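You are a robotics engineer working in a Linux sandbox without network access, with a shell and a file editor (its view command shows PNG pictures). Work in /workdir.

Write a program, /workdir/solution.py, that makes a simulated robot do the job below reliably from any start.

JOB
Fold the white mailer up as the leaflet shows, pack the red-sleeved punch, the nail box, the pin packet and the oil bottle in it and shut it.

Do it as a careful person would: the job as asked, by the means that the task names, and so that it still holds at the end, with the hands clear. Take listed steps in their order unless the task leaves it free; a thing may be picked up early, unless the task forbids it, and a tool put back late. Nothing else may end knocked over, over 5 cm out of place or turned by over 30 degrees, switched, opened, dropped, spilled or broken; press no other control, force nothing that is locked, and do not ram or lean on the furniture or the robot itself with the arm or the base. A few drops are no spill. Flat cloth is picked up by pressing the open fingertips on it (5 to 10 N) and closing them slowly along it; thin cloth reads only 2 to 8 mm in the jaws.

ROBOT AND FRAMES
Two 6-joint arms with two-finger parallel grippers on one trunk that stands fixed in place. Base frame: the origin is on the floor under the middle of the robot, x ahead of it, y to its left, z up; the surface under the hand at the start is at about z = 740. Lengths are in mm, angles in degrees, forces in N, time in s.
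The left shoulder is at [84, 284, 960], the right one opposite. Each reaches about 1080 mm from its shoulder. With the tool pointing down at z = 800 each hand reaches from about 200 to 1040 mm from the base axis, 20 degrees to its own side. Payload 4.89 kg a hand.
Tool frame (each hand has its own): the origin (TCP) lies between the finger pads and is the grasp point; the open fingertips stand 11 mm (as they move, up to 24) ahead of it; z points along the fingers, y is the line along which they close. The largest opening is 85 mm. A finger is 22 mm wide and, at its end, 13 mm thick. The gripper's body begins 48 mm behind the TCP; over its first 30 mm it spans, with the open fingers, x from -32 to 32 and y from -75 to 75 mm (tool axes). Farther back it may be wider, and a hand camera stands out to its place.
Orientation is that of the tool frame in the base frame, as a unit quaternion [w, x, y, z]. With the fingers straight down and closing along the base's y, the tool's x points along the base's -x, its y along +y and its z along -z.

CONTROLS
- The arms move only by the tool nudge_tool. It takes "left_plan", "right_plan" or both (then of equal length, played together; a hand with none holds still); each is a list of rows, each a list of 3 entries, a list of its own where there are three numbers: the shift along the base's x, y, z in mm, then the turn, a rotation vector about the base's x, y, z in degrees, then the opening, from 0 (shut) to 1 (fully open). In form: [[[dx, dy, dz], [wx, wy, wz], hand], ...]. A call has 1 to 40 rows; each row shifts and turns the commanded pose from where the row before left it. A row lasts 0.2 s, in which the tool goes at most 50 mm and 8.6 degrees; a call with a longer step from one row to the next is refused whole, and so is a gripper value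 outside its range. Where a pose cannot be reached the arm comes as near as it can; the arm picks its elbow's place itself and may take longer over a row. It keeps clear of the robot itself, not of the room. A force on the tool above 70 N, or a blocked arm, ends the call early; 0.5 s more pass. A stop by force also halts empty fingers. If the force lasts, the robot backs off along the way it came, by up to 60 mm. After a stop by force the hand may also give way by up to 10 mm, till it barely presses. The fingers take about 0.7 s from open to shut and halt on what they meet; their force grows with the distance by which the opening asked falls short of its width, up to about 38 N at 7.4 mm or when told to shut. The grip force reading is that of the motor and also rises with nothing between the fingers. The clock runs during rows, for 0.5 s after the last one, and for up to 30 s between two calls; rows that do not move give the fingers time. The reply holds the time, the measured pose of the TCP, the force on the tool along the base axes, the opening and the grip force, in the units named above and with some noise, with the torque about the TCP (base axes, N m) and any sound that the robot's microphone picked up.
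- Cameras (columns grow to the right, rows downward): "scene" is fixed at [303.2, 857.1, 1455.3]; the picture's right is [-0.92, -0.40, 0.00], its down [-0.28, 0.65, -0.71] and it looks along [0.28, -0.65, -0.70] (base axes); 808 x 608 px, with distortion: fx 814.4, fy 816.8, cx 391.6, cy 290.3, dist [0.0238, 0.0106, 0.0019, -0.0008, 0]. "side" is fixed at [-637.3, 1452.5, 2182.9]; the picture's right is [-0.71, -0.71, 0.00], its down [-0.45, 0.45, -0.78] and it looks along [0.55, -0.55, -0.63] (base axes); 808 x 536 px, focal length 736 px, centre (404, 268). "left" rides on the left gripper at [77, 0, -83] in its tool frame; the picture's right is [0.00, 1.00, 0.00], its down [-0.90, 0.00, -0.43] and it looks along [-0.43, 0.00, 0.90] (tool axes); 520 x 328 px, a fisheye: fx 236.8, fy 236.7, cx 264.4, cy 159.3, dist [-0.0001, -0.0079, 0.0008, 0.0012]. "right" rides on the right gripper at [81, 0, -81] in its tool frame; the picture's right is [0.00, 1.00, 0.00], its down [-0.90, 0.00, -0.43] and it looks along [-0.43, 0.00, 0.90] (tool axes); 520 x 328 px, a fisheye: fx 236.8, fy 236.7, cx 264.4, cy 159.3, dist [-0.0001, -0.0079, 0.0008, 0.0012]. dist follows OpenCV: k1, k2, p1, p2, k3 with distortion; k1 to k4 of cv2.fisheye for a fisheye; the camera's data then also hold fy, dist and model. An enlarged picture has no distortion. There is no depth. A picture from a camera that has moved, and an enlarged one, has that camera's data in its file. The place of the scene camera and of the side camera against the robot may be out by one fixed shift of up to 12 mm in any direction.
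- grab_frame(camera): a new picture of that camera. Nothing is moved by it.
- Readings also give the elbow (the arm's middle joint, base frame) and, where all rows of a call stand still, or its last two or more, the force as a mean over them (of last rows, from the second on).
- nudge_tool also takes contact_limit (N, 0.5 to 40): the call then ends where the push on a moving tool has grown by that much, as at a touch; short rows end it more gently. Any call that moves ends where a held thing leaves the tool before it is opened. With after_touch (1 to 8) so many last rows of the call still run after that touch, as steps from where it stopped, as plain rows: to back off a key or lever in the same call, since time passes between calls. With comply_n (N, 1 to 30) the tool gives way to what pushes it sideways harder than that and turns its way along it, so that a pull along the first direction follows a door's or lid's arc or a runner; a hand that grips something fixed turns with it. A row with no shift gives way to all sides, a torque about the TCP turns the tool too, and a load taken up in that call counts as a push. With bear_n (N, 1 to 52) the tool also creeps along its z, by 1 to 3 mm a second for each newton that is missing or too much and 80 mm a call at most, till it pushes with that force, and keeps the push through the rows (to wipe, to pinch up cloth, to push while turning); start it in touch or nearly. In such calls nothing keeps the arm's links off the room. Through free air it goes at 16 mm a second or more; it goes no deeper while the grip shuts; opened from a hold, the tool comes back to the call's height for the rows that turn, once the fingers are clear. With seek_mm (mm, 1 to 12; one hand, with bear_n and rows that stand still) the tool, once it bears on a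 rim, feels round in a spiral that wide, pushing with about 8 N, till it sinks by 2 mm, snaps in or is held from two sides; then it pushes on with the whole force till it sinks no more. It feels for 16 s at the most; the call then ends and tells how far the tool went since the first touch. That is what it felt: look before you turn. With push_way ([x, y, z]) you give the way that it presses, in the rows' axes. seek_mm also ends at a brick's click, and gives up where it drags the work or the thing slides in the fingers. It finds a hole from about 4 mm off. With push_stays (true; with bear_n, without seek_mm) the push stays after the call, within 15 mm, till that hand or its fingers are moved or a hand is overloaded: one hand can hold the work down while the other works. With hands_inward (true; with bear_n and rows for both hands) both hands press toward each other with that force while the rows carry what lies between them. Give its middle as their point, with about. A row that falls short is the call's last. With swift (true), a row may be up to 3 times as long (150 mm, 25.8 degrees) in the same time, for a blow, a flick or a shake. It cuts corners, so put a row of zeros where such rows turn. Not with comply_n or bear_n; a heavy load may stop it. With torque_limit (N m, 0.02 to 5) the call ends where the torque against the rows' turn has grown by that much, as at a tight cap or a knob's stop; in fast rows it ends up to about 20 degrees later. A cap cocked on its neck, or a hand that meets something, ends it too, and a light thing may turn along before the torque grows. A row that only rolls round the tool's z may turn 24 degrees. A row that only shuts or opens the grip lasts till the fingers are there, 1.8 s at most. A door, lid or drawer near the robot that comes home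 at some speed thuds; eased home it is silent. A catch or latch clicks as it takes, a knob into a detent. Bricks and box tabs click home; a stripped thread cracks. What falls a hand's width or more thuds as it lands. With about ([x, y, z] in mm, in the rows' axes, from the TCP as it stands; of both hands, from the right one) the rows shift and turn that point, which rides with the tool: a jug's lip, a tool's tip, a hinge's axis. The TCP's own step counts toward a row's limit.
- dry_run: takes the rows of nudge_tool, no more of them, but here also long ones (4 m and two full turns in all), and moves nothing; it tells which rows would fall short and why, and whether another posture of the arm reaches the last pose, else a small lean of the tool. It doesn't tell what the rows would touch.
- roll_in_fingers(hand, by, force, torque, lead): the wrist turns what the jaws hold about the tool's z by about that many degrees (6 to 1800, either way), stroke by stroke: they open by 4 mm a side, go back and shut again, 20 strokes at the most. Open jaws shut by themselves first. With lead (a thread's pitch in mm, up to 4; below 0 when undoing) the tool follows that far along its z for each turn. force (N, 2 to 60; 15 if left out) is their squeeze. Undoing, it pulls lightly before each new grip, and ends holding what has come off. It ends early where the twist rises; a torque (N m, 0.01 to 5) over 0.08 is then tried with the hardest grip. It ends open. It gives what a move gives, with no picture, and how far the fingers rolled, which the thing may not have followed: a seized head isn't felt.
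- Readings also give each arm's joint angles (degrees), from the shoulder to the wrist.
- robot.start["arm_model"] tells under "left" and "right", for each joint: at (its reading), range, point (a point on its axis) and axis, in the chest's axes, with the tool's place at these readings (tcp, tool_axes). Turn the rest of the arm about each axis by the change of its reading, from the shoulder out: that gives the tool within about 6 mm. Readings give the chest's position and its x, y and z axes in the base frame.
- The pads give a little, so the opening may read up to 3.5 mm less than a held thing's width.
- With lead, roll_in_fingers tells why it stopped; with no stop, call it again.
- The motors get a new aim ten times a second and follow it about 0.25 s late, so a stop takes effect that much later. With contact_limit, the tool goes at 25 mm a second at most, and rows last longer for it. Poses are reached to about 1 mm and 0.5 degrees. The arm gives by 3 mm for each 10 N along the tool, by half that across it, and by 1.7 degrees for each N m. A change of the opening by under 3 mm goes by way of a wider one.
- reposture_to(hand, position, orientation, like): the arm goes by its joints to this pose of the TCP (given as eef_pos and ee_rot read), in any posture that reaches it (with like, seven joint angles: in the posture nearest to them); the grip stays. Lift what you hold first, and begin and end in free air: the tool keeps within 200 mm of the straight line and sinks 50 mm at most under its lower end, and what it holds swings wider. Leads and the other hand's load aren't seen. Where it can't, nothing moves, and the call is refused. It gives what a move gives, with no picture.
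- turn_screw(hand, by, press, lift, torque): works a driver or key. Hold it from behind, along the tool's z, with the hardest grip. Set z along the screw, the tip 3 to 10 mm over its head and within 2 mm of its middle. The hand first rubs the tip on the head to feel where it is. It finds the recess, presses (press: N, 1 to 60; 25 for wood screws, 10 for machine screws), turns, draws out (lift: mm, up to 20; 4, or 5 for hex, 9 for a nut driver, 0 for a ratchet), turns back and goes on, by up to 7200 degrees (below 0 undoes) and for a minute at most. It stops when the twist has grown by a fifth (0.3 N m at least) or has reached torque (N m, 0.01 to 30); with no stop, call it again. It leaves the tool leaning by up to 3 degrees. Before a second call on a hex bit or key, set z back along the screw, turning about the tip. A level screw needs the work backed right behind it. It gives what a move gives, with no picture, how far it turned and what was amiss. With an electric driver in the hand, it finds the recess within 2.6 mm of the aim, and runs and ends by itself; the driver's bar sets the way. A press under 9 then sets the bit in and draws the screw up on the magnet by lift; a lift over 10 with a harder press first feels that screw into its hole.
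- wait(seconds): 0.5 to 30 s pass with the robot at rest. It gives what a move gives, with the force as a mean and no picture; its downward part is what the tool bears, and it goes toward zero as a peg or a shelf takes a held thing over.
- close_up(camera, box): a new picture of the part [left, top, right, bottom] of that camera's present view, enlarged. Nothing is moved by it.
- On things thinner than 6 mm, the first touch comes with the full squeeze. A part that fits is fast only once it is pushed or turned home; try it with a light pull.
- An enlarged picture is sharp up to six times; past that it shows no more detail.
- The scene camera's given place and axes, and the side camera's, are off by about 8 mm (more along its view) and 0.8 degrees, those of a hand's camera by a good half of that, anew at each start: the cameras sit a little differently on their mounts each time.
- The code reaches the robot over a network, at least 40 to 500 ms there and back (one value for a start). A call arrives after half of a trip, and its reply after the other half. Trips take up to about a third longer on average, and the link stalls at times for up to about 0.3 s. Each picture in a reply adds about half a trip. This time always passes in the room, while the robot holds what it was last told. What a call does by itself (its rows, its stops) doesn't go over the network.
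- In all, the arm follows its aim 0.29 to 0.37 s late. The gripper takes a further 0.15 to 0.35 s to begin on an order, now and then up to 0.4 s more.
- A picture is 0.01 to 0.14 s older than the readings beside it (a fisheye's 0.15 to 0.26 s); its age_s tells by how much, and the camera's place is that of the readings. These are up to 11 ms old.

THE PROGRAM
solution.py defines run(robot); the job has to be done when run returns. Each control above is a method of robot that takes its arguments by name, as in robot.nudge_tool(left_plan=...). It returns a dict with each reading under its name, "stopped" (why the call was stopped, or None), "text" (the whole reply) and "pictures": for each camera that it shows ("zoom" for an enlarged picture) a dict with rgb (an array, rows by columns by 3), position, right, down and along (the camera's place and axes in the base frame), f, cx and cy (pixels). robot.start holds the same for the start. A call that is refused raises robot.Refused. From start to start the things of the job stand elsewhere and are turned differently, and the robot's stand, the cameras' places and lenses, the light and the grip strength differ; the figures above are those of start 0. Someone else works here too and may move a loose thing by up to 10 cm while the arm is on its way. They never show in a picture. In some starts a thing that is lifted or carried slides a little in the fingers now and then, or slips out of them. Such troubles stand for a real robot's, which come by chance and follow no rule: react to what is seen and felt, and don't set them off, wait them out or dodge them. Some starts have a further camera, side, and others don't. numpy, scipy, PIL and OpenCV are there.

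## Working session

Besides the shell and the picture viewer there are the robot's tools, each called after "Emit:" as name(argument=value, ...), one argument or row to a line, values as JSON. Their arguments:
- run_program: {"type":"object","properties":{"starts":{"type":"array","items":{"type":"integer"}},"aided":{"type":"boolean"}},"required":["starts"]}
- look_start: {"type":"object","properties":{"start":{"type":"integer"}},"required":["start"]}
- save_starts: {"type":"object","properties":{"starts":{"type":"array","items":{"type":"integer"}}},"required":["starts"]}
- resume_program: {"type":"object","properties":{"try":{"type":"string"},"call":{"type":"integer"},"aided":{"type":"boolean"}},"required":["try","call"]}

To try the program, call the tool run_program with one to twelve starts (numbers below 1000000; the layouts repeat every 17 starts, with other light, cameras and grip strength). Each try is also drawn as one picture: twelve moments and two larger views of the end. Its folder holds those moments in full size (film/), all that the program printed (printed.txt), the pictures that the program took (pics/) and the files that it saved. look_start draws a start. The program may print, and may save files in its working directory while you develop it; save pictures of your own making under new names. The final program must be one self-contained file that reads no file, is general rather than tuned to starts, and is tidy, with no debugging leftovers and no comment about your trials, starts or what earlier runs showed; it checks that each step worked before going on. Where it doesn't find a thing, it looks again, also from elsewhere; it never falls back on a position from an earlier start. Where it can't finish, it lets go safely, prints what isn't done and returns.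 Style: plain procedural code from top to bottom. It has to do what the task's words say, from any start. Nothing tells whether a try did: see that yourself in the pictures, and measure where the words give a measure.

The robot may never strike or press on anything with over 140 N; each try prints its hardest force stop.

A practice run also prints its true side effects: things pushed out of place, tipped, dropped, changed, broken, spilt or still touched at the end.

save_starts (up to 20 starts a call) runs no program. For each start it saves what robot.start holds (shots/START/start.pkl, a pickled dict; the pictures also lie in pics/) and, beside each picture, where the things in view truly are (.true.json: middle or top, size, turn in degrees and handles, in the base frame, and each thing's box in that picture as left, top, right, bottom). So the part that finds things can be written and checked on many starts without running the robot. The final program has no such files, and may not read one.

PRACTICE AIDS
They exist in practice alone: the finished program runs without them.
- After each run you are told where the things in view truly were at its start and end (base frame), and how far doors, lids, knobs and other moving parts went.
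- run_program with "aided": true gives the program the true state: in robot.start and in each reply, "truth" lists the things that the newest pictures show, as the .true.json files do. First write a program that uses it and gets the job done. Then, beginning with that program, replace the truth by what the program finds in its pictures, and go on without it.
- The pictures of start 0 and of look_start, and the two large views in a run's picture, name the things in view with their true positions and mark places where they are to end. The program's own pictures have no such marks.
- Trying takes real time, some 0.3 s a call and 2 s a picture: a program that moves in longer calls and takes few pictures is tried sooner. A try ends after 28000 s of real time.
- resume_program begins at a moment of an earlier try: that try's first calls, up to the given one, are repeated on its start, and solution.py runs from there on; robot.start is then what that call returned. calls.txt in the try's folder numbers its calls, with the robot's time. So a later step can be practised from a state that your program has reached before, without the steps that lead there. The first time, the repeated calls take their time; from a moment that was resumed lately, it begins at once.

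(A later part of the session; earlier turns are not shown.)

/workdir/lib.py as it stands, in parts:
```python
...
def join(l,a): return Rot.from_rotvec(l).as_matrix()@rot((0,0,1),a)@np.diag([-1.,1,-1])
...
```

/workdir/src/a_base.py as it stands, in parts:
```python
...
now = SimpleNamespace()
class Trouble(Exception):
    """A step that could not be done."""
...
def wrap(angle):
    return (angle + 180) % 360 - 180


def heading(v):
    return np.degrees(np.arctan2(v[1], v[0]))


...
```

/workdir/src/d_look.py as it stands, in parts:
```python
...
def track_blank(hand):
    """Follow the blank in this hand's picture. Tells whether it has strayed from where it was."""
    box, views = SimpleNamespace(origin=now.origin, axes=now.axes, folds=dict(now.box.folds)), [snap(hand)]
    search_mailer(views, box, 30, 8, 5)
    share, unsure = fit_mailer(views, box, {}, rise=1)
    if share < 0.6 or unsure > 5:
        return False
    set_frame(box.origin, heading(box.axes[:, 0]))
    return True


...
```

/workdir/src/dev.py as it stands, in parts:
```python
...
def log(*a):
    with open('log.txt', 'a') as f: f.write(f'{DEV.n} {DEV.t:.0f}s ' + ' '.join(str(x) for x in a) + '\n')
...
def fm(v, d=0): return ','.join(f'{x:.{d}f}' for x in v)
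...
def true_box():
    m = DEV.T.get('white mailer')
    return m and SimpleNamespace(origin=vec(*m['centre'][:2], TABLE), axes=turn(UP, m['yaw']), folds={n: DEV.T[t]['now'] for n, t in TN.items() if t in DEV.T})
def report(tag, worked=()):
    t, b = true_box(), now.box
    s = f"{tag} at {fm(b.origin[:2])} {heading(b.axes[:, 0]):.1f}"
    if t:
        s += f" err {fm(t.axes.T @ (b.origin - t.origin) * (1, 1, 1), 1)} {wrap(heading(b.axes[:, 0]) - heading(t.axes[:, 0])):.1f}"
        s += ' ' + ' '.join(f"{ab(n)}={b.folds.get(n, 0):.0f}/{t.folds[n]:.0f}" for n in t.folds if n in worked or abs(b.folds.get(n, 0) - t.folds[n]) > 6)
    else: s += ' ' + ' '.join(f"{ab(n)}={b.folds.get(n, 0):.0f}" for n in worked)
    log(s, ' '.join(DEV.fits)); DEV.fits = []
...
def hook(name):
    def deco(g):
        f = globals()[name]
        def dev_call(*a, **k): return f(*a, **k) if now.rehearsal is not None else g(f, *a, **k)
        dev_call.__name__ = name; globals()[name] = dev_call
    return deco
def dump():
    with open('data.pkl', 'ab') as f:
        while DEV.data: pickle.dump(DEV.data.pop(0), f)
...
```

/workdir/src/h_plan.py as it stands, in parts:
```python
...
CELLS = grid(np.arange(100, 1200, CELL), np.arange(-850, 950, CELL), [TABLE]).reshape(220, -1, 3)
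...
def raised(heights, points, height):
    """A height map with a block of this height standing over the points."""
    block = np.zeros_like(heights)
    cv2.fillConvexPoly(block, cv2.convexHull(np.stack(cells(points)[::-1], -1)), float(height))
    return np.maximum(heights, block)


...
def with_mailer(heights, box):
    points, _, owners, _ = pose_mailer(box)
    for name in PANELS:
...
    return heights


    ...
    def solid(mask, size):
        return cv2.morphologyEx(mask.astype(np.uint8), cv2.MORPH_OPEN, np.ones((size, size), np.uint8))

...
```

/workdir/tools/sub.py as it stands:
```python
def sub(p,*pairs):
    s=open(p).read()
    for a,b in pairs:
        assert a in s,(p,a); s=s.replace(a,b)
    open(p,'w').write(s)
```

```bash
cd /workdir && cat src/h_plan.py src/dev.py; cat mk2 lg tr; cat v/layouts.txt; cat /tmp/q.py
```

```text
# ---------------------------------------------------------------- room on the table

CELL = 5
CELLS = grid(np.arange(100, 1200, CELL), np.arange(-850, 950, CELL), [TABLE]).reshape(220, -1, 3)
LEVELS = np.array([8, 24, 42, 60] + list(range(80, 301, 20)), np.float32)


def cells(points):
    index = np.rint((points[..., :2] - CELLS[0, 0, :2]) / CELL).astype(np.int32)
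    return np.clip(index[..., 0], 0, CELLS.shape[0] - 1), np.clip(index[..., 1], 0, CELLS.shape[1] - 1)


def distance_from(mask):
    return cv2.distanceTransform((mask == 0).astype(np.uint8), cv2.DIST_L2, 5).clip(0, 400) * CELL


def raised(heights, points, height):
    """A height map with a block of this height standing over the points."""
    block = np.zeros_like(heights)
    cv2.fillConvexPoly(block, cv2.convexHull(np.stack(cells(points)[::-1], -1)), float(height))
    return np.maximum(heights, block)


def footprint(name, thing):
    """Points over a thing's footprint; the punch's takes in its shaft and its rest."""
    length, across, ahead = (176, 54, 27) if name == 'punch' else (*thing.size[:2], 0)
    if name == 'oil bottle':
        length, ahead = 72, 10
    local = grid(np.linspace(-length / 2, length / 2, 5) + ahead, (-across / 2, across / 2))
    return thing.centre + local @ np.stack([thing.way, np.cross(UP, thing.way)])


def with_things(heights, without=None):
    for name, thing in now.things.items():
        if name != without:
            heights = raised(heights, footprint(name, thing), thing.size[2] + 6 * (name == 'punch'))
    return heights


def with_mailer(heights, box):
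    points, _, owners, _ = pose_mailer(box)
    for name in PANELS:
        heights = raised(heights, points[owners == name], max(CARD, points[owners == name, 2].max() - TABLE))
    return heights


def map_table(views):
    """Whatever is not wood, mailer or thing is an obstacle; white ones rise backward like the leaflet."""
    def count(masks):
        return sum(lookup(mask, project(view, CELLS)).astype(int) for view, mask in zip(views, masks))

    def solid(mask, size):
        return cv2.morphologyEx(mask.astype(np.uint8), cv2.MORPH_OPEN, np.ones((size, size), np.uint8))

    wood, shown = count([view.wood for view in views]), count([view.lit for view in views])
    white, empty = count([view.card for view in views]) > 0.55 * shown, np.zeros(wood.shape, np.float32)
    _, labels, stats, _ = cv2.connectedComponentsWithStats(solid((wood > 0.55 * shown) | (with_mailer(empty, now.box) > 0), 5))
    table = raised(empty, CELLS[labels == 1 + stats[1:, cv2.CC_STAT_AREA].argmax()], 1)
    now.inland = distance_from(table == 0)
    known = distance_from(with_mailer(with_things(empty), now.box)) < 12
    taken = solid(np.maximum.accumulate(now.inland > 15, 0) & (wood == 0) & ~known, 3)
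    depth = np.cumsum(taken, 0)
    depth -= np.maximum.accumulate(depth * (taken == 0), 0)
    least = np.where(distance_from(white) < 25, 20, 85)
    now.from_leaflet = distance_from(solid(white & (taken > 0), 5))
    now.fixed = (np.clip(1.5 * CELL * depth, least, 280) * taken).astype(np.float32)


def field_of(heights):
    """For each level, how far each cell is from what stands that high."""
    return np.stack([distance_from(heights > low) for low in [0, *LEVELS[:-1]]], -1)


def obstacles(without=None):
    return field_of(with_mailer(with_things(now.fixed, without), now.box))


def gap(field, points):
    return np.hypot(field[cells(points)], np.maximum(points[..., 2:].astype(np.float32) - TABLE - LEVELS, 0)).min(-1)


def hand_balls(hand, place, axes, opening):
    """The middles and radii of balls that cover the hand and the wrist, and the arm's strain."""
    opening = np.asarray(opening, float)
    half, reach = opening / 2, finger_reach(opening)
    parts = [(0, s * y, z, r) for s in (1, -1) for y, z, r in ((half + 5, reach - 10, 11), (half + 16, reach - 50, 16), (56, -72, 23))]
    parts += [(0, 0, -75, 34), (0, 0, -140, 45), (78, 0, -88, 28)]
    local = np.stack([np.stack(np.broadcast_arrays(*part, opening), -1) for part in parts], -2)
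    strain, _, wrist = posture(hand, place, axes)
    middles = place[..., None, :] + local[..., :3] @ np.swapaxes(axes, -1, -2)
    return np.concatenate([middles, wrist], -2), np.array([part[3] for part in parts] + [58] * 3), strain


def pose_cost(hand, field, place, axes, opening, margin=20):
    """How far the hand comes within the margin of an obstacle, or the arm is past its easy range."""
    middles, radii, strain = hand_balls(hand, place, axes, opening)
    return np.maximum((margin + radii - gap(field, middles)).max(-1), strain)


def path_cost(costs):
    return costs.max(-1) + 3 * costs.mean(-1)


def rehearse(steps, place, folds):
    """The poses of each hand and the mailer's points in these steps at this place. Nothing moves."""
    kept = dict(now.aim), now.box, now.origin, now.axes
    set_frame(place, -90)
    now.box = SimpleNamespace(origin=now.origin, axes=now.axes, folds=dict(folds))
    now.rehearsal, points = {hand: [] for hand in HANDS}, []
    go_to(beside_mailer())
    now.rehearsal = {hand: [] for hand in HANDS}
    for step, arguments, _ in steps:
        points.append(pose_mailer(now.box)[0][::3])
        step(*arguments)
        go_to(beside_mailer())
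    result = SimpleNamespace(hands={hand: [np.array(part) for part in zip(*poses[::2])] for hand, poses in now.rehearsal.items()},
                             mailer=np.unique(np.vstack(points), axis=0), box=now.box)
    (now.aim, now.box, now.origin, now.axes), now.rehearsal = kept, None
    return result


def choose_place(steps, folds, wish):
    """The place nearest to the wished one at which these steps keep clear of what must not be moved."""
    trial = rehearse(steps, wish, folds)
    field = field_of(raised(now.fixed, footprint('punch', now.things['punch']), 38))

    def cost(shift):
        floor = trial.box.origin + shift + grid((-60, 60), (-110, 110), [0])
        return (sum(path_cost(pose_cost(hand, field, place + shift, axes, opening, 25))
                    for hand, (place, axes, opening) in trial.hands.items())
                + path_cost(np.maximum(25 - gap(field, trial.mailer + shift), 0))
                + 3 * max(0, 15 - now.inland[cells(floor)].min()) + np.linalg.norm(shift * (2, 1, 0)) / 40)

    best = np.zeros(3)
    for step, count in ((30, 8), (10, 2)):
        best = min(best + step * grid(range(-2, 3), range(-count, count + 1), [0]), key=cost)
    return wish + best[:2]


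def clear_the_way(trials):
    """Move aside each small thing that lies where the work will go on, or where it would be hard to pick up."""
    busy = np.zeros(now.fixed.shape, np.uint8)
    for trial in trials:
        balls = [hand_balls(hand, *poses)[:2] for hand, poses in trial.hands.items()] + [(trial.mailer, 8)]
        for middles, radii in balls:
            radii = np.broadcast_to(radii, middles.shape[:-1])
            low = middles[..., 2] - radii < TABLE + 36
            for x, y, radius in zip(*cells(middles[low]), radii[low]):
                cv2.circle(busy, (int(y), int(x)), int(np.ceil(radius / CELL)), 1, -1)
    room = distance_from(busy)
    for name in sorted(list(THINGS)[1:], key=lambda name: -now.things[name].centre[1]):
        for _ in range(3):
            thing, here = now.things[name], obstacles(without=name)
            later = field_of(with_mailer(with_things(now.fixed, name), trials[-1].box))
            others = np.array([other.centre for other in now.things.values() if other is not thing])

            def cost(centres, way, spare):
                points = footprint(name, SimpleNamespace(centre=centres[:, None], way=way, size=thing.size))
                tips = centres * (1, 1, 0) + (TABLE + 8) * UP
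                grips = [pose_cost('left', later, *tip_at(tips, leaning(18, s * way), thing.size[1] + 24)[:3], spare) for s in (1, -1)]
                return np.maximum(spare - room[cells(points)].min(-1), 0) + np.minimum(*grips), points

            if cost(thing.centre[None], thing.way, 8)[0][0] < 1:
                break
            centres, options = grid(range(400, 820, 15), range(0, 720, 15), [thing.centre[2]]), []
            for way in map(flat, range(0, 180, 30)):
                costs, points = cost(centres, way, 30)
                apart = np.linalg.norm(centres[:, None] - others, axis=-1).min(-1)
                costs += (np.maximum(25 - here[cells(points)][..., 0].min(-1), 0) + np.maximum(100 - apart, 0)
                          + 3 * np.maximum(25 - now.inland[cells(points)].min(-1), 0)
                          + np.linalg.norm(centres - thing.centre, axis=-1) / 100)
                options.append((costs.min(), centres[costs.argmin()], way))
            if attempt(shift_thing, name, *min(options, key=lambda option: option[0])[1:]):
                break
        else:
            raise Trouble(f'the {name} could not be moved aside')


def move_blank(routes, height):
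    """Carry the blank at this height along the cheapest route, with the hand and the slots that suit it best.

    A route is an extra cost and the poses (x, y, yaw) that the blank passes through.
    """
    field, options = field_of(with_things(now.fixed)), []
    blank = pose_mailer(SimpleNamespace(origin=0.6 * height * UP, axes=np.eye(3), folds={}))[0][::8]
    grips = {}
    for side in (1, -1):
        work_on(side)
        place, axes, _, _ = at_slots(height)
        grips[side] = now.axes.T @ (place - now.origin), now.axes.T @ axes
    for extra, poses in routes:
        poses = np.array([(*now.origin[:2], heading(now.axes[:, 0])), *poses])
        path = np.vstack([np.linspace(a, b, int(np.linalg.norm((b - a) / (25, 25, 6))) + 2) for a, b in zip(poses, poses[1:])])
        turns = spin(np.outer(np.radians(path[:, 2]), UP))
        origins = path * (1, 1, 0) + TABLE * UP
        extra += path_cost(np.maximum(30 - gap(field, origins[:, None] + blank @ turns.swapaxes(1, 2)), 0).max(-1)) + len(path) / 10
        options += [(extra + 2 * path_cost(pose_cost(hand, field, origins + turns @ place, turns @ axes, 36)), hand, side, path)
                    for hand in HANDS for side, (place, axes) in grips.items()]
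    _, hand, side, path = min(options, key=lambda option: option[0])
    park(HANDS[hand == 'left'])
    work_on(side)
    pinch_slots(hand)
    way = [at_slots(height, rows=6)]
    for x, y, yaw in path:
        set_frame((x, y), yaw)
        way.append(at_slots(height))
    move({hand: way + [stay(2), at_slots(12, rows=6), at_slots(5, rows=2)]}, step=25, swing=6.5)
    let_go(hand, 48, 60)


def free_blank(look_again):
    """Slide the blank out if it lies against the leaflet. Wedged under it, the two drift over the table."""
    for _ in range(4):
        if now.from_leaflet[cells(pose_mailer(now.box)[0])].min() > 25:
            return
        attempt(move_blank, [(0, [(*(now.origin + 110 * flat(way))[:2], heading(now.axes[:, 0]))])
                             for way in range(0, 360, 15)], 9)
        look_again()


def bring_blank(place):
    """Bring the blank to its place with the front wall toward the robot; if it lies far out, in two goes."""
    yaw = heading(now.axes[:, 0])
    turned = yaw + wrap(-90 - yaw)
    vias = [now.origin[:2], place, *grid(range(420, 701, 70), range(-200, 151, 70))]
    routes = [(0, [(*via, yaw), (*via, goal), (*place, goal)]) for via in vias for goal in (turned - 360, turned, turned + 360)
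              if abs(goal - yaw) < 330]
    move_blank(routes + [(60, [(*via, yaw)]) for via in grid((560, 620), (-100, -30, 40))], 75)




# DEV
import zlib, base64, pickle, builtins, sys, time, traceback, copy
DEV = SimpleNamespace(T={}, n=0, data=[], scene=None, t=0, truth=False, extra=False, shots=True, stop=None, probe=())
TN = {'front': 'front wall', 'back': 'back wall', 'lid': 'lid', 'tuck': 'tuck flap'}
for _s in ('left ', 'right '):
    TN.update({_s + a: _s + b for a, b in (('front ear', 'front ear'), ('back ear', 'back ear'), ('wing', 'lid wing'), ('outer', 'outer wall'), ('top', 'wall top'), ('inner', 'inner wall'))})
ab = lambda n: ''.join(w[0] for w in n.split()) if ' ' in n else n[:2]
def log(*a):
    with open('log.txt', 'a') as f: f.write(f'{DEV.n} {DEV.t:.0f}s ' + ' '.join(str(x) for x in a) + '\n')
def print(*a): log('PRINT', *a); builtins.print(*a)
def fm(v, d=0): return ','.join(f'{x:.{d}f}' for x in v)
def probe(s, pt):
    if DEV.scene is None: DEV.scene = s.r.grab_frame(camera='scene')['pictures']['scene']
    c = DEV.scene; d = now.origin + now.axes @ pt[:3] - c['position']; z = d @ c['along']; t = DEV.t
    x, y, w = c['cx'] + c['f'] * (d @ c['right']) / z, c['cy'] + c['f'] * (d @ c['down']) / z, c['f'] * pt[3] / z
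    s.note(dict(s.r.close_up(camera='scene', box=[int(b) for b in (x - w, y - .75 * w, x + w, y + .75 * w)]), t=t))
class Proxy:
    def __init__(s, r): s.r = r; s.start = r.start; s.Refused = r.Refused; s.note(r.start)
    def note(s, r):
        DEV.t = r.get('t', DEV.t)
        for t in r.get('truth') or []: DEV.T[t['name'].replace('white mailer ', '').replace('red-sleeved ', '')] = dict(t, t=DEV.t)
    def __getattr__(s, k):
        def call(**kw):
            r = getattr(s.r, k)(**kw); DEV.n += 1; s.note(r)
            if k == 'nudge_tool':
                for pt in DEV.probe: probe(s, pt)
                f = sys._getframe(); names = []
                while f: names.append(f'{f.f_code.co_name}:{f.f_lineno}'); f = f.f_back
                at_ = '<'.join(n for n in names[2:5] if not n.startswith(('<', 'dev_')))
                extra = [l[:150] for l in r['text'].split('\n') if not re.match(r"(t:|(left|right)(_| joints allow)|chest|stops so far|stopped|$)", l)]
                if r['stopped'] or extra: log('   *', at_, str(r['stopped'] or '')[11:80], *extra)
                with open('trace.txt', 'a') as f:
                    o = f'{DEV.n} {at_}'
                    for h in HANDS:
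                        w, x, y, z = r[h + '_ee_rot']; R = Rotation.from_quat([x, y, z, w]).as_matrix(); B, O = getattr(now, 'axes', np.eye(3)), getattr(now, 'origin', 0)
                        o += f" |{h[0].upper() if h + '_plan' in kw else h[0]} {fm(B.T @ (r[h + '_eef_pos'] + R[:, 2] * finger_reach(min(85, r[h + '_width'])) - O))} w{r[h + '_width']} F{fm(B.T @ r[h + '_contact_force'])}"
                    m = DEV.T.get('white mailer')
                    if m: o += f" M{fm(B.T @ (m['centre'] - O * np.ones(3)))} y{m['yaw']:.0f} t{m['tilt']} " + ' '.join(f"{ab(n)}{DEV.T[t]['now']:.0f}" for n, t in TN.items() if t in DEV.T and DEV.T[t]['t'] == DEV.t and abs(DEV.T[t]['now']) > 2)
                    f.write(o + '\n')
            return r
        return call
def scene_shot(half=230):
    if not DEV.shots: return
    if DEV.scene is None: DEV.scene = now.robot.grab_frame(camera='scene')['pictures']['scene']
    c = DEV.scene; d = getattr(now, 'origin', vec(600, 0, 740)) + 60 * UP - c['position']; z = d @ c['along']
    x, y, w = c['cx'] + c['f'] * (d @ c['right']) / z, c['cy'] + c['f'] * (d @ c['down']) / z, c['f'] * half / z; H, W = c['rgb'].shape[:2]
< truncated lines 279-318 >
...: views = f(worked)
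    finally: report('look', worked); dump()
    keep_state()
    return views
@hook('calibrate')
def dev_cal(f):
    DEV.data.append(dict(kind='calibrate', n=DEV.n))
    try: return f()
    finally: report('calibrate'); dump()
def thing_err(name, t):
    T = DEV.T.get(name); s = f'{name} {fm(t.centre[:2])} m{t.misfit:.1f} h{t.size[2]}'
    return s + (f" err {fm((turn(UP, T['yaw']).T @ (t.centre - T['centre']))[:2] + ({'punch': 27, 'oil bottle': 10}.get(name, 0), 0), 1)} {wrap(heading(t.way) - T['yaw']):.0f}" if T else '')
@hook('spot_thing')
def dev_spot(f, name, views, near=None):
    t = f(name, views, near)
    if t is None or near is not None: log('  spot', thing_err(name, t) if t else name + ' NONE')
    return t
@hook('map_table')
def dev_map(f, views):
    f(views); log('things', ' | '.join(thing_err(n, t) for n, t in now.things.items()))
    DEV.data.append(dict(kind='map', fixed=now.fixed, inland=now.inland, things={n: plain(t) for n, t in now.things.items()}, box=plain(now.box))); dump()
@hook('choose_place')
def dev_place(f, *a):
    v = f(*a); log('place', fm(v)); return v
@hook('shift_thing')
def dev_shift(f, *a):
    log('shift', a[0], fm(a[1][:2]), f'{heading(a[2]):.0f}'); f(*a)
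@hook('withdraw')
def dev_withdraw(f):
    scene_shot(); f()
@hook('is_in_tray')
def dev_in(f, name, views):
    v = f(name, views); T = DEV.T.get(name)
    log('in tray', name, v, f"{fm(now.axes.T @ (T['centre'] - now.origin))} y{T['yaw']} t{T['tilt']}" if T else ''); return v
@hook('make_room')
def dev_room(f):
    DEV.places = f(); return DEV.places
def keep_state():
    d = {k: copy.deepcopy(v) for k, v in vars(now).items() if k in ('mount', 'wood', 'calibrated', 'fixed', 'inland', 'origin', 'axes', 'side')}
    d.update(box=plain(now.box), things={n: plain(t) for n, t in now.things.items()}, places=getattr(DEV, 'places', None))
    with open('states.pkl', 'ab') as f: pickle.dump((DEV.n, zlib.compress(pickle.dumps(d))), f)
def restore(robot, blob, n):
    d = pickle.loads(zlib.decompress(base64.b85decode(blob))); DEV.n = n; DEV.places = d.pop('places')
    vars(now).update(robot=robot, reply=robot.start, held={}, clicks=0, rehearsal=None, **d)
    now.box = SimpleNamespace(**now.box); now.things = {n: SimpleNamespace(**t) for n, t in now.things.items()}
    now.aim = {hand: (*measured(hand), min(FULL, width(hand))) for hand in HANDS}
    return DEV.places
real_run = run
def run(robot):
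    try: real_run(Proxy(robot))
    except Trouble as e: print('STOP', e); withdraw()
    except Exception: log(traceback.format_exc()[-900:]); builtins.print('CRASH')
    dump()
#!/bin/bash
cd /workdir; cat src/[a-i]_*.py "$@" > solution.py; python3 -m py_compile solution.py; wc -l solution.py
#!/bin/bash
n=${1:-$(ls /workdir/runs | tail -1 | cut -c1-3)}
for d in /workdir/runs/${n}*; do echo $(basename $d) $(date +%H:%M); cat $d/log.txt | cut -c1-${2:-230}; tail -5 $d/printed.txt 2>/dev/null| cut -c1-300; done
#!/bin/bash
awk -v a=$2 -v b=$3 '$1>=a && $1<=b' /workdir/runs/$1*/trace.txt | grep -v "go_to" | sed -E 's/<(work_through|run|take_to):[0-9]+//g; s/-0,/0,/g; s/\|[lr] [-0-9]+,[-0-9]+,(29|30)[0-9] w[0-9.]+ F[-0-9,]+ //' | cut -c1-${4:-200}
0 L [689.7, 396.4, 1002.4] R [608.6, -108.8, 995.4] chest [-0.9, -0.5, 960.5] [ 303.2  857.1 1455.3]
     white mailer [538.0, 71.0, 741.0] [216.0, 118.0, 3.0] -113.0
     white mailer inside [542.0, 69.0, 743.0] [172.0, 91.0] -113.0
     red-sleeved punch [611.0, -285.0, 762.0] [150.0, 32.0, 32.0] 160.0
     punch rest [610.0, -286.0, 745.0] [170.0, 48.0, 10.0] 160.0
     nail box [792.0, 189.0, 751.0] [70.0, 42.0, 22.0] 33.0
     pin packet [483.0, 318.0, 749.0] [55.0, 36.0, 18.0] -45.0
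     oil bottle [539.0, 434.0, 749.0] [72.0, 32.0, 18.0] -44.0
     leaflet [796.0, 475.0, 873.0] [420.0, 193.0, 265.0] -84.0
     others []
1 L [594.7, 387.1, 1079.8] R [547.2, -124.1, 1035.8] chest [-0.2, 1.0, 959.4] [  66.1  823.7 1440.8]
     white mailer [602.0, 94.0, 746.0] [216.0, 118.0, 3.0] -121.0
     white mailer inside [606.0, 92.0, 748.0] [172.0, 91.0] -121.0
     red-sleeved punch [618.0, -274.0, 762.0] [150.0, 32.0, 32.0] -29.0
     punch rest [619.0, -273.0, 745.0] [170.0, 48.0, 10.0] -29.0
     nail box [431.0, 204.0, 751.0] [70.0, 42.0, 22.0] 145.0
     pin packet [575.0, 490.0, 749.0] [55.0, 36.0, 18.0] -137.0
     oil bottle [489.0, 351.0, 749.0] [72.0, 32.0, 18.0] 92.0
     leaflet [780.0, 513.0, 873.0] [420.0, 193.0, 265.0] -92.0
     others []
2 L [567.6, 302.7, 1032.2] R [668.6, -233.0, 1039.5] chest [-0.1, 0.3, 959.4] [ 276.6 -423.  1686.1]
     white mailer [568.0, -81.0, 741.0] [216.0, 118.0, 3.0] -38.0
     white mailer inside [571.0, -78.0, 743.0] [172.0, 91.0] -38.0
     red-sleeved punch [537.0, -304.0, 762.0] [150.0, 32.0, 32.0] -52.0
     punch rest [538.0, -304.0, 745.0] [170.0, 48.0, 10.0] -52.0
     nail box [597.0, 319.0, 751.0] [70.0, 42.0, 22.0] 25.0
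     pin packet [578.0, 204.0, 749.0] [55.0, 36.0, 18.0] -97.0
     oil bottle [486.0, 246.0, 749.0] [72.0, 32.0, 18.0] -30.0
     leaflet [817.0, 471.0, 873.0] [420.0, 193.0, 265.0] -88.0
     others []
3 L [650.3, 371.1, 991.6] R [569.4, -233.3, 1020.4] chest [-0.8, 0.1, 959.6] [  76.3  695.3 1435.6]
     white mailer [609.0, -106.0, 741.0] [216.0, 118.0, 3.0] 57.0
     white mailer inside [606.0, -104.0, 743.0] [172.0, 91.0] 57.0
     red-sleeved punch [500.0, -408.0, 762.0] [150.0, 32.0, 32.0] 121.0
     punch rest [499.0, -409.0, 745.0] [170.0, 48.0, 10.0] 121.0
     nail box [612.0, 369.0, 751.0] [70.0, 42.0, 22.0] -141.0
     pin packet [507.0, 263.0, 749.0] [55.0, 36.0, 18.0] -53.0
     oil bottle [622.0, 265.0, 749.0] [72.0, 32.0, 18.0] -92.0
     leaflet [855.0, 369.0, 873.0] [420.0, 193.0, 265.0] -82.0
     others []
4 L [537.6, 265.3, 1011.0] R [516.5, -220.4, 1027.7] chest [-0.1, 0.9, 960.0] [ 797.   614.9 1668. ]
     white mailer [575.0, -139.0, 741.0] [216.0, 118.0, 3.0] -86.0
     white mailer inside [579.0, -139.0, 743.0] [172.0, 91.0] -86.0
     red-sleeved punch [576.0, -459.0, 762.0] [150.0, 32.0, 32.0] -48.0
     nail box [560.0, 330.0, 751.0] [70.0, 42.0, 22.0] -100.0
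     pin packet [723.0, 122.0, 749.0] [55.0, 36.0, 18.0] 125.0
     oil bottle [718.0, 273.0, 749.0] [72.0, 32.0, 18.0] 101.0
     others []
5 L [635.5, 397.3, 1012.1] R [529.6, -181.8, 1062.2] chest [-0.5, 0.2, 959.9] [ 194.2  803.2 1492.6]
     white mailer [765.0, -58.0, 741.0] [216.0, 118.0, 3.0] 18.0
     white mailer inside [764.0, -54.0, 743.0] [172.0, 91.0] 18.0
     red-sleeved punch [647.0, -373.0, 762.0] [150.0, 32.0, 32.0] -21.0
     punch rest [648.0, -372.0, 745.0] [170.0, 48.0, 10.0] -21.0
     nail box [509.0, 237.0, 751.0] [70.0, 42.0, 22.0] 95.0
     pin packet [745.0, 347.0, 749.0] [55.0, 36.0, 18.0] -129.0
     oil bottle [661.0, 384.0, 749.0] [72.0, 32.0, 18.0] 90.0
     leaflet [929.0, 444.0, 873.0] [420.0, 193.0, 265.0] -86.0
     others []
6 L [636.3, 460.0, 1005.1] R [620.9, -208.1, 992.2] chest [0.2, -1.1, 959.9] [ -43.7 1526.  1804.2]
     white mailer [721.0, 20.0, 741.0] [216.0, 118.0, 3.0] 53.0
     white mailer inside [718.0, 23.0, 743.0] [172.0, 91.0] 53.0
     red-sleeved punch [632.0, -284.0, 762.0] [150.0, 32.0, 32.0] -137.0
     punch rest [633.0, -285.0, 745.0] [170.0, 48.0, 10.0] -137.0
     nail box [631.0, 357.0, 751.0] [70.0, 42.0, 22.0] -156.0
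     pin packet [772.0, 376.0, 749.0] [55.0, 36.0, 18.0] 119.0
     oil bottle [528.0, 281.0, 749.0] [72.0, 32.0, 18.0] -168.0
     leaflet [939.0, 500.0, 873.0] [420.0, 193.0, 265.0] -90.0
     others []
7 L [668.8, 247.8, 1060.3] R [647.4, -332.5, 989.4] chest [0.7, 0.0, 958.6] [ 243.2  741.8 1452. ]
     white mailer [715.0, -142.0, 749.0] [216.0, 118.0, 3.0] -27.0
     white mailer inside [717.0, -138.0, 750.0] [172.0, 91.0] -27.0
     red-sleeved punch [681.0, -409.0, 762.0] [150.0, 32.0, 32.0] -45.0
     punch rest [682.0, -408.0, 745.0] [170.0, 48.0, 10.0] -45.0
     nail box [522.0, 158.0, 751.0] [70.0, 42.0, 22.0] 0.0
     pin packet [633.0, 157.0, 749.0] [55.0, 36.0, 18.0] -138.0
     oil bottle [448.0, 82.0, 749.0] [72.0, 32.0, 18.0] 87.0
     leaflet [858.0, 354.0, 873.0] [420.0, 193.0, 265.0] -87.0
     others []
8 L [550.9, 264.2, 976.4] R [652.4, -281.7, 1059.4] chest [-0.8, -0.1, 959.6] [ 165.  -615.1 1391.5]
     white mailer [770.0, -105.0, 742.0] [216.0, 118.0, 3.0] -43.0
     white mailer inside [773.0, -102.0, 743.0] [172.0, 91.0] -43.0
     red-sleeved punch [691.0, -367.0, 762.0] [150.0, 32.0, 32.0] -76.0
     punch rest [692.0, -367.0, 745.0] [170.0, 48.0, 10.0] -76.0
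     nail box [575.0, 330.0, 751.0] [70.0, 42.0, 22.0] 53.0
     pin packet [575.0, 185.0, 749.0] [55.0, 36.0, 18.0] 125.0
     oil bottle [680.0, 142.0, 749.0] [72.0, 32.0, 18.0] -89.0
     others []
9 L [663.0, 284.6, 1062.5] R [646.6, -232.5, 990.2] chest [0.3, 0.9, 960.1] [ 177.1  839.1 1415.7]
     white mailer [771.0, -9.0, 741.0] [216.0, 118.0, 3.0] 92.0
     white mailer inside [767.0, -9.0, 743.0] [172.0, 91.0] 92.0
     red-sleeved punch [738.0, -389.0, 762.0] [150.0, 32.0, 32.0] 136.0
     punch rest [737.0, -390.0, 745.0] [170.0, 48.0, 10.0] 136.0
     nail box [563.0, 348.0, 751.0] [70.0, 42.0, 22.0] 82.0
     pin packet [558.0, 196.0, 749.0] [55.0, 36.0, 18.0] -115.0
     oil bottle [663.0, 365.0, 749.0] [72.0, 32.0, 18.0] -120.0
     others []
10 L [550.4, 371.8, 1060.4] R [691.8, -243.7, 1006.0] chest [-0.5, -0.7, 959.3] [  83.1  683.5 1425.4]
     white mailer [650.0, -16.0, 743.0] [216.0, 118.0, 3.0] -44.0
     white mailer inside [653.0, -13.0, 745.0] [172.0, 91.0] -44.0
     red-sleeved punch [500.0, -309.0, 762.0] [150.0, 32.0, 32.0] 8.0
     punch rest [500.0, -308.0, 745.0] [170.0, 48.0, 10.0] 8.0
     nail box [463.0, 291.0, 751.0] [70.0, 42.0, 22.0] 98.0
     pin packet [528.0, 397.0, 749.0] [55.0, 36.0, 18.0] -179.0
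     oil bottle [644.0, 333.0, 749.0] [72.0, 32.0, 18.0] -32.0
     leaflet [844.0, 379.0, 873.0] [420.0, 193.0, 265.0] -91.0
     others []
11 L [644.5, 389.8, 973.3] R [521.7, -202.9, 1078.4] chest [-0.3, 0.2, 960.0] [   5.9  676.7 1490.6]
     white mailer [475.0, -44.0, 741.0] [216.0, 118.0, 3.0] -97.0
     white mailer inside [479.0, -44.0, 743.0] [172.0, 91.0] -97.0
     red-sleeved punch [605.0, -391.0, 762.0] [150.0, 32.0, 32.0] -13.0
     nail box [427.0, 222.0, 751.0] [70.0, 42.0, 22.0] -10.0
     pin packet [646.0, 170.0, 749.0] [55.0, 36.0, 18.0] -161.0
     oil bottle [475.0, 308.0, 749.0] [72.0, 32.0, 18.0] 102.0
     leaflet [830.0, 364.0, 873.0] [420.0, 193.0, 265.0] -89.0
     others ['blacked spacer tube']
12 L [663.3, 272.0, 1076.4] R [511.7, -231.0, 1078.6] chest [0.4, 0.5, 960.0] [ 852.6 -531.6 1672.4]
     white mailer [706.0, -139.0, 741.0] [216.0, 118.0, 3.0] 145.0
     white mailer inside [704.0, -142.0, 743.0] [172.0, 91.0] 145.0
     red-sleeved punch [604.0, -452.0, 762.0] [150.0, 32.0, 32.0] -14.0
     nail box [468.0, 220.0, 751.0] [70.0, 42.0, 22.0] 148.0
     pin packet [640.0, 320.0, 749.0] [55.0, 36.0, 18.0] -161.0
     oil bottle [572.0, 220.0, 749.0] [72.0, 32.0, 18.0] -25.0
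     leaflet [883.0, 281.0, 873.0] [420.0, 193.0, 265.0] -90.0
     others []
13 L [682.7, 422.6, 1039.6] R [546.1, -124.3, 983.4] chest [0.4, -0.4, 960.5] [ 893.3 -566.6 1524.2]
     white mailer [678.0, -26.0, 741.0] [216.0, 118.0, 3.0] -70.0
     white mailer inside [682.0, -25.0, 743.0] [172.0, 91.0] -70.0
     red-sleeved punch [560.0, -279.0, 762.0] [150.0, 32.0, 32.0] -135.0
     punch rest [560.0, -279.0, 745.0] [170.0, 48.0, 10.0] -135.0
     nail box [677.0, 343.0, 751.0] [70.0, 42.0, 22.0] 31.0
     pin packet [753.0, 247.0, 749.0] [55.0, 36.0, 18.0] 126.0
     oil bottle [860.0, 235.0, 749.0] [72.0, 32.0, 18.0] 138.0
     leaflet [934.0, 509.0, 873.0] [420.0, 193.0, 265.0] -91.0
     others []
14 L [618.5, 519.7, 1037.2] R [558.1, -60.6, 1071.8] chest [-0.1, 0.0, 960.4] [-159.2 1381.4 1959.3]
     white mailer [602.0, 27.0, 741.0] [216.0, 118.0, 3.0] -40.0
     white mailer inside [604.0, 31.0, 743.0] [172.0, 91.0] -40.0
     red-sleeved punch [613.0, -372.0, 762.0] [150.0, 32.0, 32.0] -65.0
     nail box [410.0, 448.0, 751.0] [70.0, 42.0, 22.0] -79.0
     pin packet [527.0, 266.0, 749.0] [55.0, 36.0, 18.0] 161.0
     oil bottle [535.0, 406.0, 749.0] [72.0, 32.0, 18.0] 92.0
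     leaflet [773.0, 508.0, 873.0] [420.0, 193.0, 265.0] -95.0
     others ['blacked spacer tube']
15 L [712.4, 241.4, 985.2] R [543.6, -301.3, 992.2] chest [0.6, -0.9, 960.2] [ 283.5  752.7 1498.4]
     white mailer [673.0, -43.0, 743.0] [216.0, 118.0, 3.0] -116.0
     white mailer inside [676.0, -45.0, 745.0] [172.0, 91.0] -116.0
     red-sleeved punch [755.0, -332.0, 762.0] [150.0, 32.0, 32.0] 172.0
     nail box [452.0, 122.0, 751.0] [70.0, 42.0, 22.0] -111.0
     pin packet [527.0, 29.0, 749.0] [55.0, 36.0, 18.0] 101.0
     oil bottle [641.0, 225.0, 749.0] [72.0, 32.0, 18.0] 2.0
     leaflet [861.0, 334.0, 873.0] [420.0, 193.0, 265.0] -89.0
     others []
16 L [605.7, 289.6, 1037.8] R [621.3, -243.5, 985.8] chest [0.9, 0.1, 959.7] [  59.6  936.2 1800.7]
     white mailer [506.0, -86.0, 741.0] [216.0, 118.0, 3.0] -67.0
     white mailer inside [509.0, -84.0, 743.0] [172.0, 91.0] -67.0
     red-sleeved punch [573.0, -408.0, 762.0] [150.0, 32.0, 32.0] -114.0
     punch rest [574.0, -408.0, 745.0] [170.0, 48.0, 10.0] -114.0
     nail box [398.0, 194.0, 751.0] [70.0, 42.0, 22.0] -166.0
     pin packet [508.0, 255.0, 749.0] [55.0, 36.0, 18.0] 179.0
     oil bottle [634.0, 204.0, 749.0] [72.0, 32.0, 18.0] -35.0
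     leaflet [839.0, 350.0, 873.0] [420.0, 193.0, 265.0] -90.0
     others []
import sys
exec(open('tools/ev.py').read().split("if __name__")[0])
import json
tiles=[]
for s in range(17):
    st=pickle.load(open(f'shots/{s}/start.pkl','rb'))
    now.wood={}; now.mount={h:np.zeros(6) for h in HANDS}; now.calibrated=False; now.things={}
    t0=time.process_time()
    V=[prepare(h,st['pictures'][h]) for h in HANDS]
    now.box = SimpleNamespace(origin=vec(640, 0, TABLE), axes=np.eye(3), folds={})
    search_mailer(V[1:], now.box, 300, 180, 15); search_mailer(V, now.box, 18, 6, 6)
    r=fit_mailer(V, now.box, {}, rise=6); t1=time.process_time()
    map_table(V); t2=time.process_time()
    T=json.load(open(glob.glob(f'shots/{s}/pics/*right.true.json')[0])); T=T if isinstance(T,list) else T['things']
    m=[t for t in T if t['name']=='white mailer']
    e=turn(UP,m[0]['yaw']).T@(now.box.origin-m[0]['centre']) if m else np.zeros(3)
    print(s,np.round(r,2),e.round(1),round(wrap(heading(now.box.axes[:,0])-m[0]['yaw']),1) if m else '',f'{t1-t0:.1f} {t2-t1:.1f}',now.from_leaflet[cells(pose_mailer(now.box)[0])].min())
    im=np.dstack([np.clip(now.fixed*1.0+60*(now.fixed>0),0,255),40*(now.inland>0),200*(with_mailer(now.fixed*0,now.box)>0)]).astype(np.uint8)[::-1,::-1][20:190,30:320].copy()
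    cv2.putText(im,str(s),(3,14),0,.5,(255,255,0)); tiles.append(im)
tiles.append(tiles[0]*0)
Image.fromarray(np.vstack([np.hstack(tiles[i:i+6][:6]) for i in (0,6,12)])).save('v/s.png')
```

```bash
cd /workdir && sed -n 45,92p src/dev.py | cut -c1-260; cat tools/res.py; cat tools/ev.py | head -40; cat tools/sub.py; cat tools/mock2.py | head -70
```

```text
    if not DEV.shots: return
    if DEV.scene is None: DEV.scene = now.robot.grab_frame(camera='scene')['pictures']['scene']
    c = DEV.scene; d = getattr(now, 'origin', vec(600, 0, 740)) + 60 * UP - c['position']; z = d @ c['along']
    x, y, w = c['cx'] + c['f'] * (d @ c['right']) / z, c['cy'] + c['f'] * (d @ c['down']) / z, c['f'] * half / z; H, W = c['rgb'].shape[:2]
    try: now.robot.close_up(camera='scene', box=[int(b) for b in (max(0, x - w), max(0, y - .75 * w), min(W, x + w), min(H, y + .75 * w))])
    except Exception as e: log('no shot', e)
def true_box():
    m = DEV.T.get('white mailer')
    return m and SimpleNamespace(origin=vec(*m['centre'][:2], TABLE), axes=turn(UP, m['yaw']), folds={n: DEV.T[t]['now'] for n, t in TN.items() if t in DEV.T})
def report(tag, worked=()):
    t, b = true_box(), now.box
    s = f"{tag} at {fm(b.origin[:2])} {heading(b.axes[:, 0]):.1f}"
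    if t:
        s += f" err {fm(t.axes.T @ (b.origin - t.origin) * (1, 1, 1), 1)} {wrap(heading(b.axes[:, 0]) - heading(t.axes[:, 0])):.1f}"
        s += ' ' + ' '.join(f"{ab(n)}={b.folds.get(n, 0):.0f}/{t.folds[n]:.0f}" for n in t.folds if n in worked or abs(b.folds.get(n, 0) - t.folds[n]) > 6)
    else: s += ' ' + ' '.join(f"{ab(n)}={b.folds.get(n, 0):.0f}" for n in worked)
    log(s, ' '.join(DEV.fits)); DEV.fits = []
DEV.fits = []
def hook(name):
    def deco(g):
        f = globals()[name]
        def dev_call(*a, **k): return f(*a, **k) if now.rehearsal is not None else g(f, *a, **k)
        dev_call.__name__ = name; globals()[name] = dev_call
    return deco
def dump():
    with open('data.pkl', 'ab') as f:
        while DEV.data: pickle.dump(DEV.data.pop(0), f)
def plain(o): return {k: copy.deepcopy(v) for k, v in vars(o).items()}
@hook('fit_mailer')
def dev_fit(f, *a, **k):
    r = f(*a, **k); DEV.fits.append(f'[{r[0]:.2f} {r[1]:.1f}]'); return r
@hook('snap')
def dev_snap(f, hand):
    v = f(hand); DEV.data.append(dict(kind='view', n=DEV.n, hand=hand, pic=v.lens, T=copy.deepcopy(DEV.T), t=DEV.t)); return v
@hook('look_at_mailer')
def dev_look(f, worked=()):
    prior = plain(now.box); prior.update(origin=now.origin, axes=now.axes)
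    DEV.data.append(dict(kind='look', n=DEV.n, prior=prior, worked=list(worked), mount=copy.deepcopy(now.mount)))
    if DEV.truth:
        views = look(beside_mailer(0)); box = now.box; box.origin, box.axes = now.origin, now.axes
        search_mailer(views, box, 12, 4, 4); search_folds(views, box, list(worked)); fit_mailer(views, box, {n: 8 if n in worked else 2 for n in list(PANELS)[1:]})
        if DEV.extra: look(beside_mailer(70))
        scene_shot(); report('look', worked); now.box = true_box(); set_frame(now.box.origin, heading(now.box.axes[:, 0])); dump(); return views
    try: views = f(worked)
    finally: report('look', worked); dump()
    keep_state()
    return views
@hook('calibrate')
"""res.py RUN CALL 'code' -> e/opt.py that resumes with the state kept last at or before CALL+8"""
import sys,glob,pickle,base64,zlib
run,call,code=sys.argv[1],int(sys.argv[2]),sys.argv[3]
S=[]
with open(glob.glob(f'runs/{run}*/states.pkl')[0],'rb') as f:
    while True:
        try: S.append(pickle.load(f))
        except EOFError: break
n,b=[s for s in S if s[0]<=call+8][-1]; print('state of call',n,[s[0] for s in S])
open('e/opt.py','w').write(f"def real_run(robot):\n    first, second, third = restore(robot, {base64.b85encode(b)!r}, {call})\n"+''.join('    '+l+'\n' for l in code.split('\n')))
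"""offline check of look_at_mailer on saved data: tools/ev.py RUN... [-v n]"""
import sys,pickle,glob,time,copy
exec(''.join(open(f).read() for f in sorted(glob.glob('src/[a-i]_*.py'))))
from PIL import Image
TN = {'front': 'front wall', 'back': 'back wall', 'lid': 'lid', 'tuck': 'tuck flap'}
for _s in ('left ', 'right '):
    TN.update({_s + a: _s + b for a, b in (('front ear', 'front ear'), ('back ear', 'back ear'), ('wing', 'lid wing'), ('outer', 'outer wall'), ('top', 'wall top'), ('inner', 'inner wall'))})
ab = lambda n: ''.join(w[0] for w in n.split()) if ' ' in n else n[:2]
def stream(f):
    out=[]
    with open(f,'rb') as h:
        while True:
            try: out.append(pickle.load(h))
            except EOFError: return out
def looks(run):
    for f in sorted(glob.glob(f'runs/{run}*/data.pkl')):
        cur=None
        for r in stream(f)+[dict(kind='end')]:
            if r['kind']=='view':
                if cur and len(cur['views'])<6 and r['n']-cur['last']<=3: cur['views'].append(r); cur['last']=r['n']
            else:
                if cur and cur['views']: yield cur
                cur=dict(r,views=[],last=r['n']+1,run=f.split('/')[1]) if r['kind']=='look' else None
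def overlay(view,box,z=2):
    im=cv2.resize(view.lens['rgb'],None,fx=z,fy=z,interpolation=cv2.INTER_CUBIC)
    P,Wy,O,_=pose_mailer(box); k,q,n,g=outline_in(view,P,Wy,O); off,f=edge_offsets(view,q,n,2)
    for p,o,ok in zip(q,off,f): cv2.circle(im,tuple(np.rint((p+.5)*z-.5).astype(int)),1,(0,255,0) if ok and abs(o)<1.2 else (255,0,0),-1)
    return im
def setup(L):
    now.wood={}; now.mount=copy.deepcopy(L['mount']); now.calibrated=True; now.rehearsal=None
    now.box=SimpleNamespace(**copy.deepcopy(L['prior'])); now.origin,now.axes=now.box.origin,now.box.axes
    return [prepare(v['hand'],v['pic']) for v in L['views']]
def line(L,b):
    T=L['views'][-1]['T']; m=T.get('white mailer')
    if not m: return ' '.join(f"{ab(n)}={b.folds.get(n,0):.0f}" for n in b.folds)
    A=turn(UP,m['yaw']); e=A.T@(b.origin-vec(*m['centre'][:2],TABLE))
    tf={n:T[t]['now'] for n,t in TN.items() if t in T}
    return f"err {e[0]:.1f},{e[1]:.1f} {wrap(heading(b.axes[:,0])-m['yaw']):.1f} "+' '.join(f"{ab(n)}={b.folds.get(n,0):.0f}/{tf[n]:.0f}" for n in tf if n in L['worked'] or abs(b.folds.get(n,0)-tf[n])>6)
if __name__=='__main__':
    args=sys.argv[1:]; show=None
def sub(p,*pairs):
    s=open(p).read()
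    for a,b in pairs:
        assert a in s,(p,a); s=s.replace(a,b)
    open(p,'w').write(s)
"""mock2.py [-k] layouts... : runs solution.py's planning with true places and an IK-only robot"""
import sys,os,re,time,numpy as np
sys.path.insert(0,os.path.dirname(__file__)); import kin
from mock import segd, Robot as Base
from scipy.spatial.transform import Rotation as Rot
np.set_printoptions(suppress=True,linewidth=200)
def layouts():
    L={}
    for l in open('/workdir/v/layouts.txt'):
        if l[0]!=' ': cur=L[int(l.split()[0])]={}; continue
        m=re.match(r'\s+([a-z -]+) (\[.*?\]) (\[.*?\]) (\S+)',l)
        if m: cur[m[1]]=(np.array(eval(m[2])),float(m[4]))
    for k,v in {4:(840,400),8:(880,400),9:(900,450)}.items(): L[k].setdefault('leaflet',(np.array([*v,873.]),-90))
    return L
IK='-k' in sys.argv
class Robot(Base):
    def nudge_tool(s,left_plan=None,right_plan=None,**kw):
        G=s.G; s.n+=1; f=sys._getframe(); names=[]
        while f: names.append(f.f_code.co_name); f=f.f_back
        at='<'.join(n for n in names[2:5] if not n.startswith('<')); n=len(left_plan or right_plan); s.t+=n*.2+.9; P={h:[] for h in s.q}
        for i in range(n):
            for h,pl in (('left',left_plan),('right',right_plan)):
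                if not pl: continue
                d,w,g=pl[i]; assert np.linalg.norm(d)<=50 and np.linalg.norm(w)<=8.6
                if 'contact_limit' in kw: s.t+=max(0,np.linalg.norm(d)/25-.2)
                p,R,_=s.P[h]; s.P[h]=[p+d,Rot.from_rotvec(np.radians(w)).as_matrix()@R,g]; P[h].append((*s.P[h][:2],g*85))
                if not IK: continue
                q,e=kin.ik(h,*s.P[h][:2],s.q[h]); s.q[h]=q; T=f'{h} q={np.round(q).astype(int).tolist()}'
                if e>1.5: s.warn((at,h,'SHORT'),e,T)
                elif q[2]<18: s.warn((at,h,'stretch'),-q[2],T)
                if q[2]>152: s.warn((at,h,'curl'),q[2],T)
                if abs(q[4])<12 or abs(q[4])>165: s.warn((at,h,'wrist'),1,T)
                s.err=max(s.err,abs(G['wrap'](abs(G['posture'](h,*s.P[h][:2])[1])-abs(q[5]))) if e<1.5 else 0)
            if IK and i%2==0:
                c=min((segd(a,b,c,d)-r-k,n,m) for n,a,b,r in s.caps('left') for m,c,d,k in s.caps('right'))
                if c[0]<10: s.warn((at,'near'),-c[0],f'{c[1]}-{c[2]}')
        now=G['now']
        if hasattr(now,'fixed'):
            skip=[x for x in now.things if any(k in at for k in ('pick','thing','set_down','put_in','pack'))]
            H=G['with_things'](now.fixed) if not skip else now.fixed
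            key=H.sum()
            if key!=s.key: s.key,s.field=key,G['field_of'](H)
            for h in P:
                if P[h]:
                    m,r,st=G['hand_balls'](h,*map(np.array,zip(*P[h]))); c=(r-G['gap'](s.field,m)); i=np.unravel_index(c.argmax(),c.shape)
                    if c.max()>-8: s.warn((at,h,'room'),c.max(),f'ball {i[1]} {np.round(m[i])}')
                    if st.max()>5: s.warn((at,h,'strain'),st.max(),'')
        return s.reply()
    def warn(s,k,v,txt):
        if k not in s.w or v>s.w[k][0]: s.w[k]=(v,txt)
def trial(k,lay):
    G={}; exec(open('/workdir/solution.py').read().split('# DEV')[0],G); now=G['now']; NS=G['SimpleNamespace']; flat=G['flat']; out=[]
    r=Robot(0,0); r.G=G; r.t=0; r.key=None; r.err=0
    def find_blank():
        c,y=lay['white mailer']; G['set_frame'](c,y); now.box=NS(origin=now.origin,axes=now.axes,folds={}); G['go_to'](G['STATIONS'][0])
    def survey():
        now.box.origin,now.box.axes=now.origin,now.axes
        for n,(_,size) in G['THINGS'].items():
            c,y=lay[n if n!='punch' else 'red-sleeved punch']; now.things[n]=NS(centre=c-flat(y)*{'punch':27,'oil bottle':10}.get(n,0),way=flat(y),size=size)
        C=G['CELLS']; c,y=lay['leaflet']; d=C-c; a=d@flat(y); b=d@flat(y+90)+96
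        now.fixed=(np.clip(1.5*b,20,280)*((abs(a)<210)&(b>0))+85*((C[...,1]>640)&(C[...,0]>470))).clip(0,280).astype(np.float32)
        edge=min(430,min(v[0][0] for v in lay.values())-25); now.inland=G['distance_from'](C[...,0]<edge)
    def look_at_mailer(worked=()):
        now.box.origin,now.box.axes=now.origin,now.axes; G['go_to'](G['beside_mailer']()); r.t+=2
    def wrapf(name,fmt):
        f=G[name]
        def g(*a):
            t=time.time(); v=f(*a)
            if now.rehearsal is None: out.append(fmt(a,v))
            return v
```

```bash
cd /workdir && cat > /tmp/p.py <<'EOF'
exec(open('tools/sub.py').read())
sub('src/h_plan.py',
("""    _, labels, stats, _ = cv2.connectedComponentsWithStats(solid((wood > 0.55 * shown) | (with_mailer(empty, now.box) > 0), 5))
    table = raised(empty, CELLS[labels == 1 + stats[1:, cv2.CC_STAT_AREA].argmax()], 1)
""","""    bare, blank = wood > 0.55 * shown, with_mailer(empty, now.box) > 0
    _, labels, stats, _ = cv2.connectedComponentsWithStats(solid(bare | blank, 5))
    table = raised(empty, CELLS[(labels == 1 + stats[1:, cv2.CC_STAT_AREA].argmax()) & (solid(bare, 3) > 0)], 1)
"""))
sub('src/d_look.py',('''"""Follow the blank in this hand's picture. Tells whether it has strayed from where it was."""''','''"""Follow the blank, which may be drifting, in this hand's picture. Tells whether it was seen."""'''))
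sub('src/dev.py',("('mount', 'wood', 'calibrated', 'fixed', 'inland',","('mount', 'wood', 'calibrated', 'fixed', 'inland', 'from_leaflet',"),
("@hook('calibrate')","""@hook('track_blank')
def dev_track(f, hand):
    o = now.origin; v = f(hand); t = true_box()
    log('track', v, fm(now.origin - o), f"err {fm(t.axes.T @ (now.origin - t.origin), 1)} {wrap(heading(now.axes[:, 0]) - heading(t.axes[:, 0])):.1f}" if t else '', ' '.join(DEV.fits)); DEV.fits = []; dump(); return v
@hook('find_blank')
def dev_find(f, views=None):
    try: return f(views)
    finally: report('find'); dump()
@hook('calibrate')"""))
EOF
python3 /tmp/p.py; grep -n "find_blank" src/dev.py; python3 /tmp/q.py
cat > e/opt.py <<'EOF'
def make_room(): raise Trouble('dev stop')
EOF
./mk2 src/dev.py e/opt.py
```

```text
96:@hook('find_blank')
0 [1.   2.45] [ 1.8 -3.9 -0.8] -0.1 1.8 0.0 45.0
1 [0.99 2.57] [-1.1  2.8 -8.9] -0.1 1.7 0.0 14.0
2 [0.99 2.55] [-1.9 -2.8  0.1] -0.3 1.7 0.0 85.93799
3 [1.   2.53] [-2.3  2.5 -1.9] 0.2 1.5 0.0 81.89149
4 [0.99 2.54] [-2.4  7.1 -6.1] 0.4 1.7 0.0 125.0
5 [1.   2.58] [-5.4 -2.   5.5] -0.0 1.7 0.0 58.937996
6 [1.02 2.46] [-3.5  4.   4.1] 0.1 1.7 0.0 72.90699
7 [0.99 2.51] [-3.3 -3.3  1.2] -0.2 1.7 0.0 14.0
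8 [0.99 2.56] [-1.2 -2.7  0.4] -0.4 1.8 0.0 14.0
9 [1.   2.51] [2.  3.4 1.2] 0.1 1.7 0.0 32.9535
10 [1.   2.51] [ 0.5 -2.8  4.5] -0.3 1.3 0.0 14.0
11 [1.02 2.53] [0.6 4.5 3.1] 0.1 1.7 0.0 95.0
12 [1.01 2.63] [6.4 2.  1. ] 0.0 1.7 0.1 100.0
13 [1.   2.54] [ 2.   2.1 -1.5] 0.2 1.8 0.0 83.89149
14 [1.   2.64] [2.1 0.7 0. ] -0.3 1.7 0.0 14.0
15 [0.99 2.43] [ 1.5  4.1 -4.2] -0.2 1.7 0.0 14.0
16 [1.   2.49] [4.5 0.5 2.1] -0.5 1.5 0.0 60.95349
1673 solution.py
```

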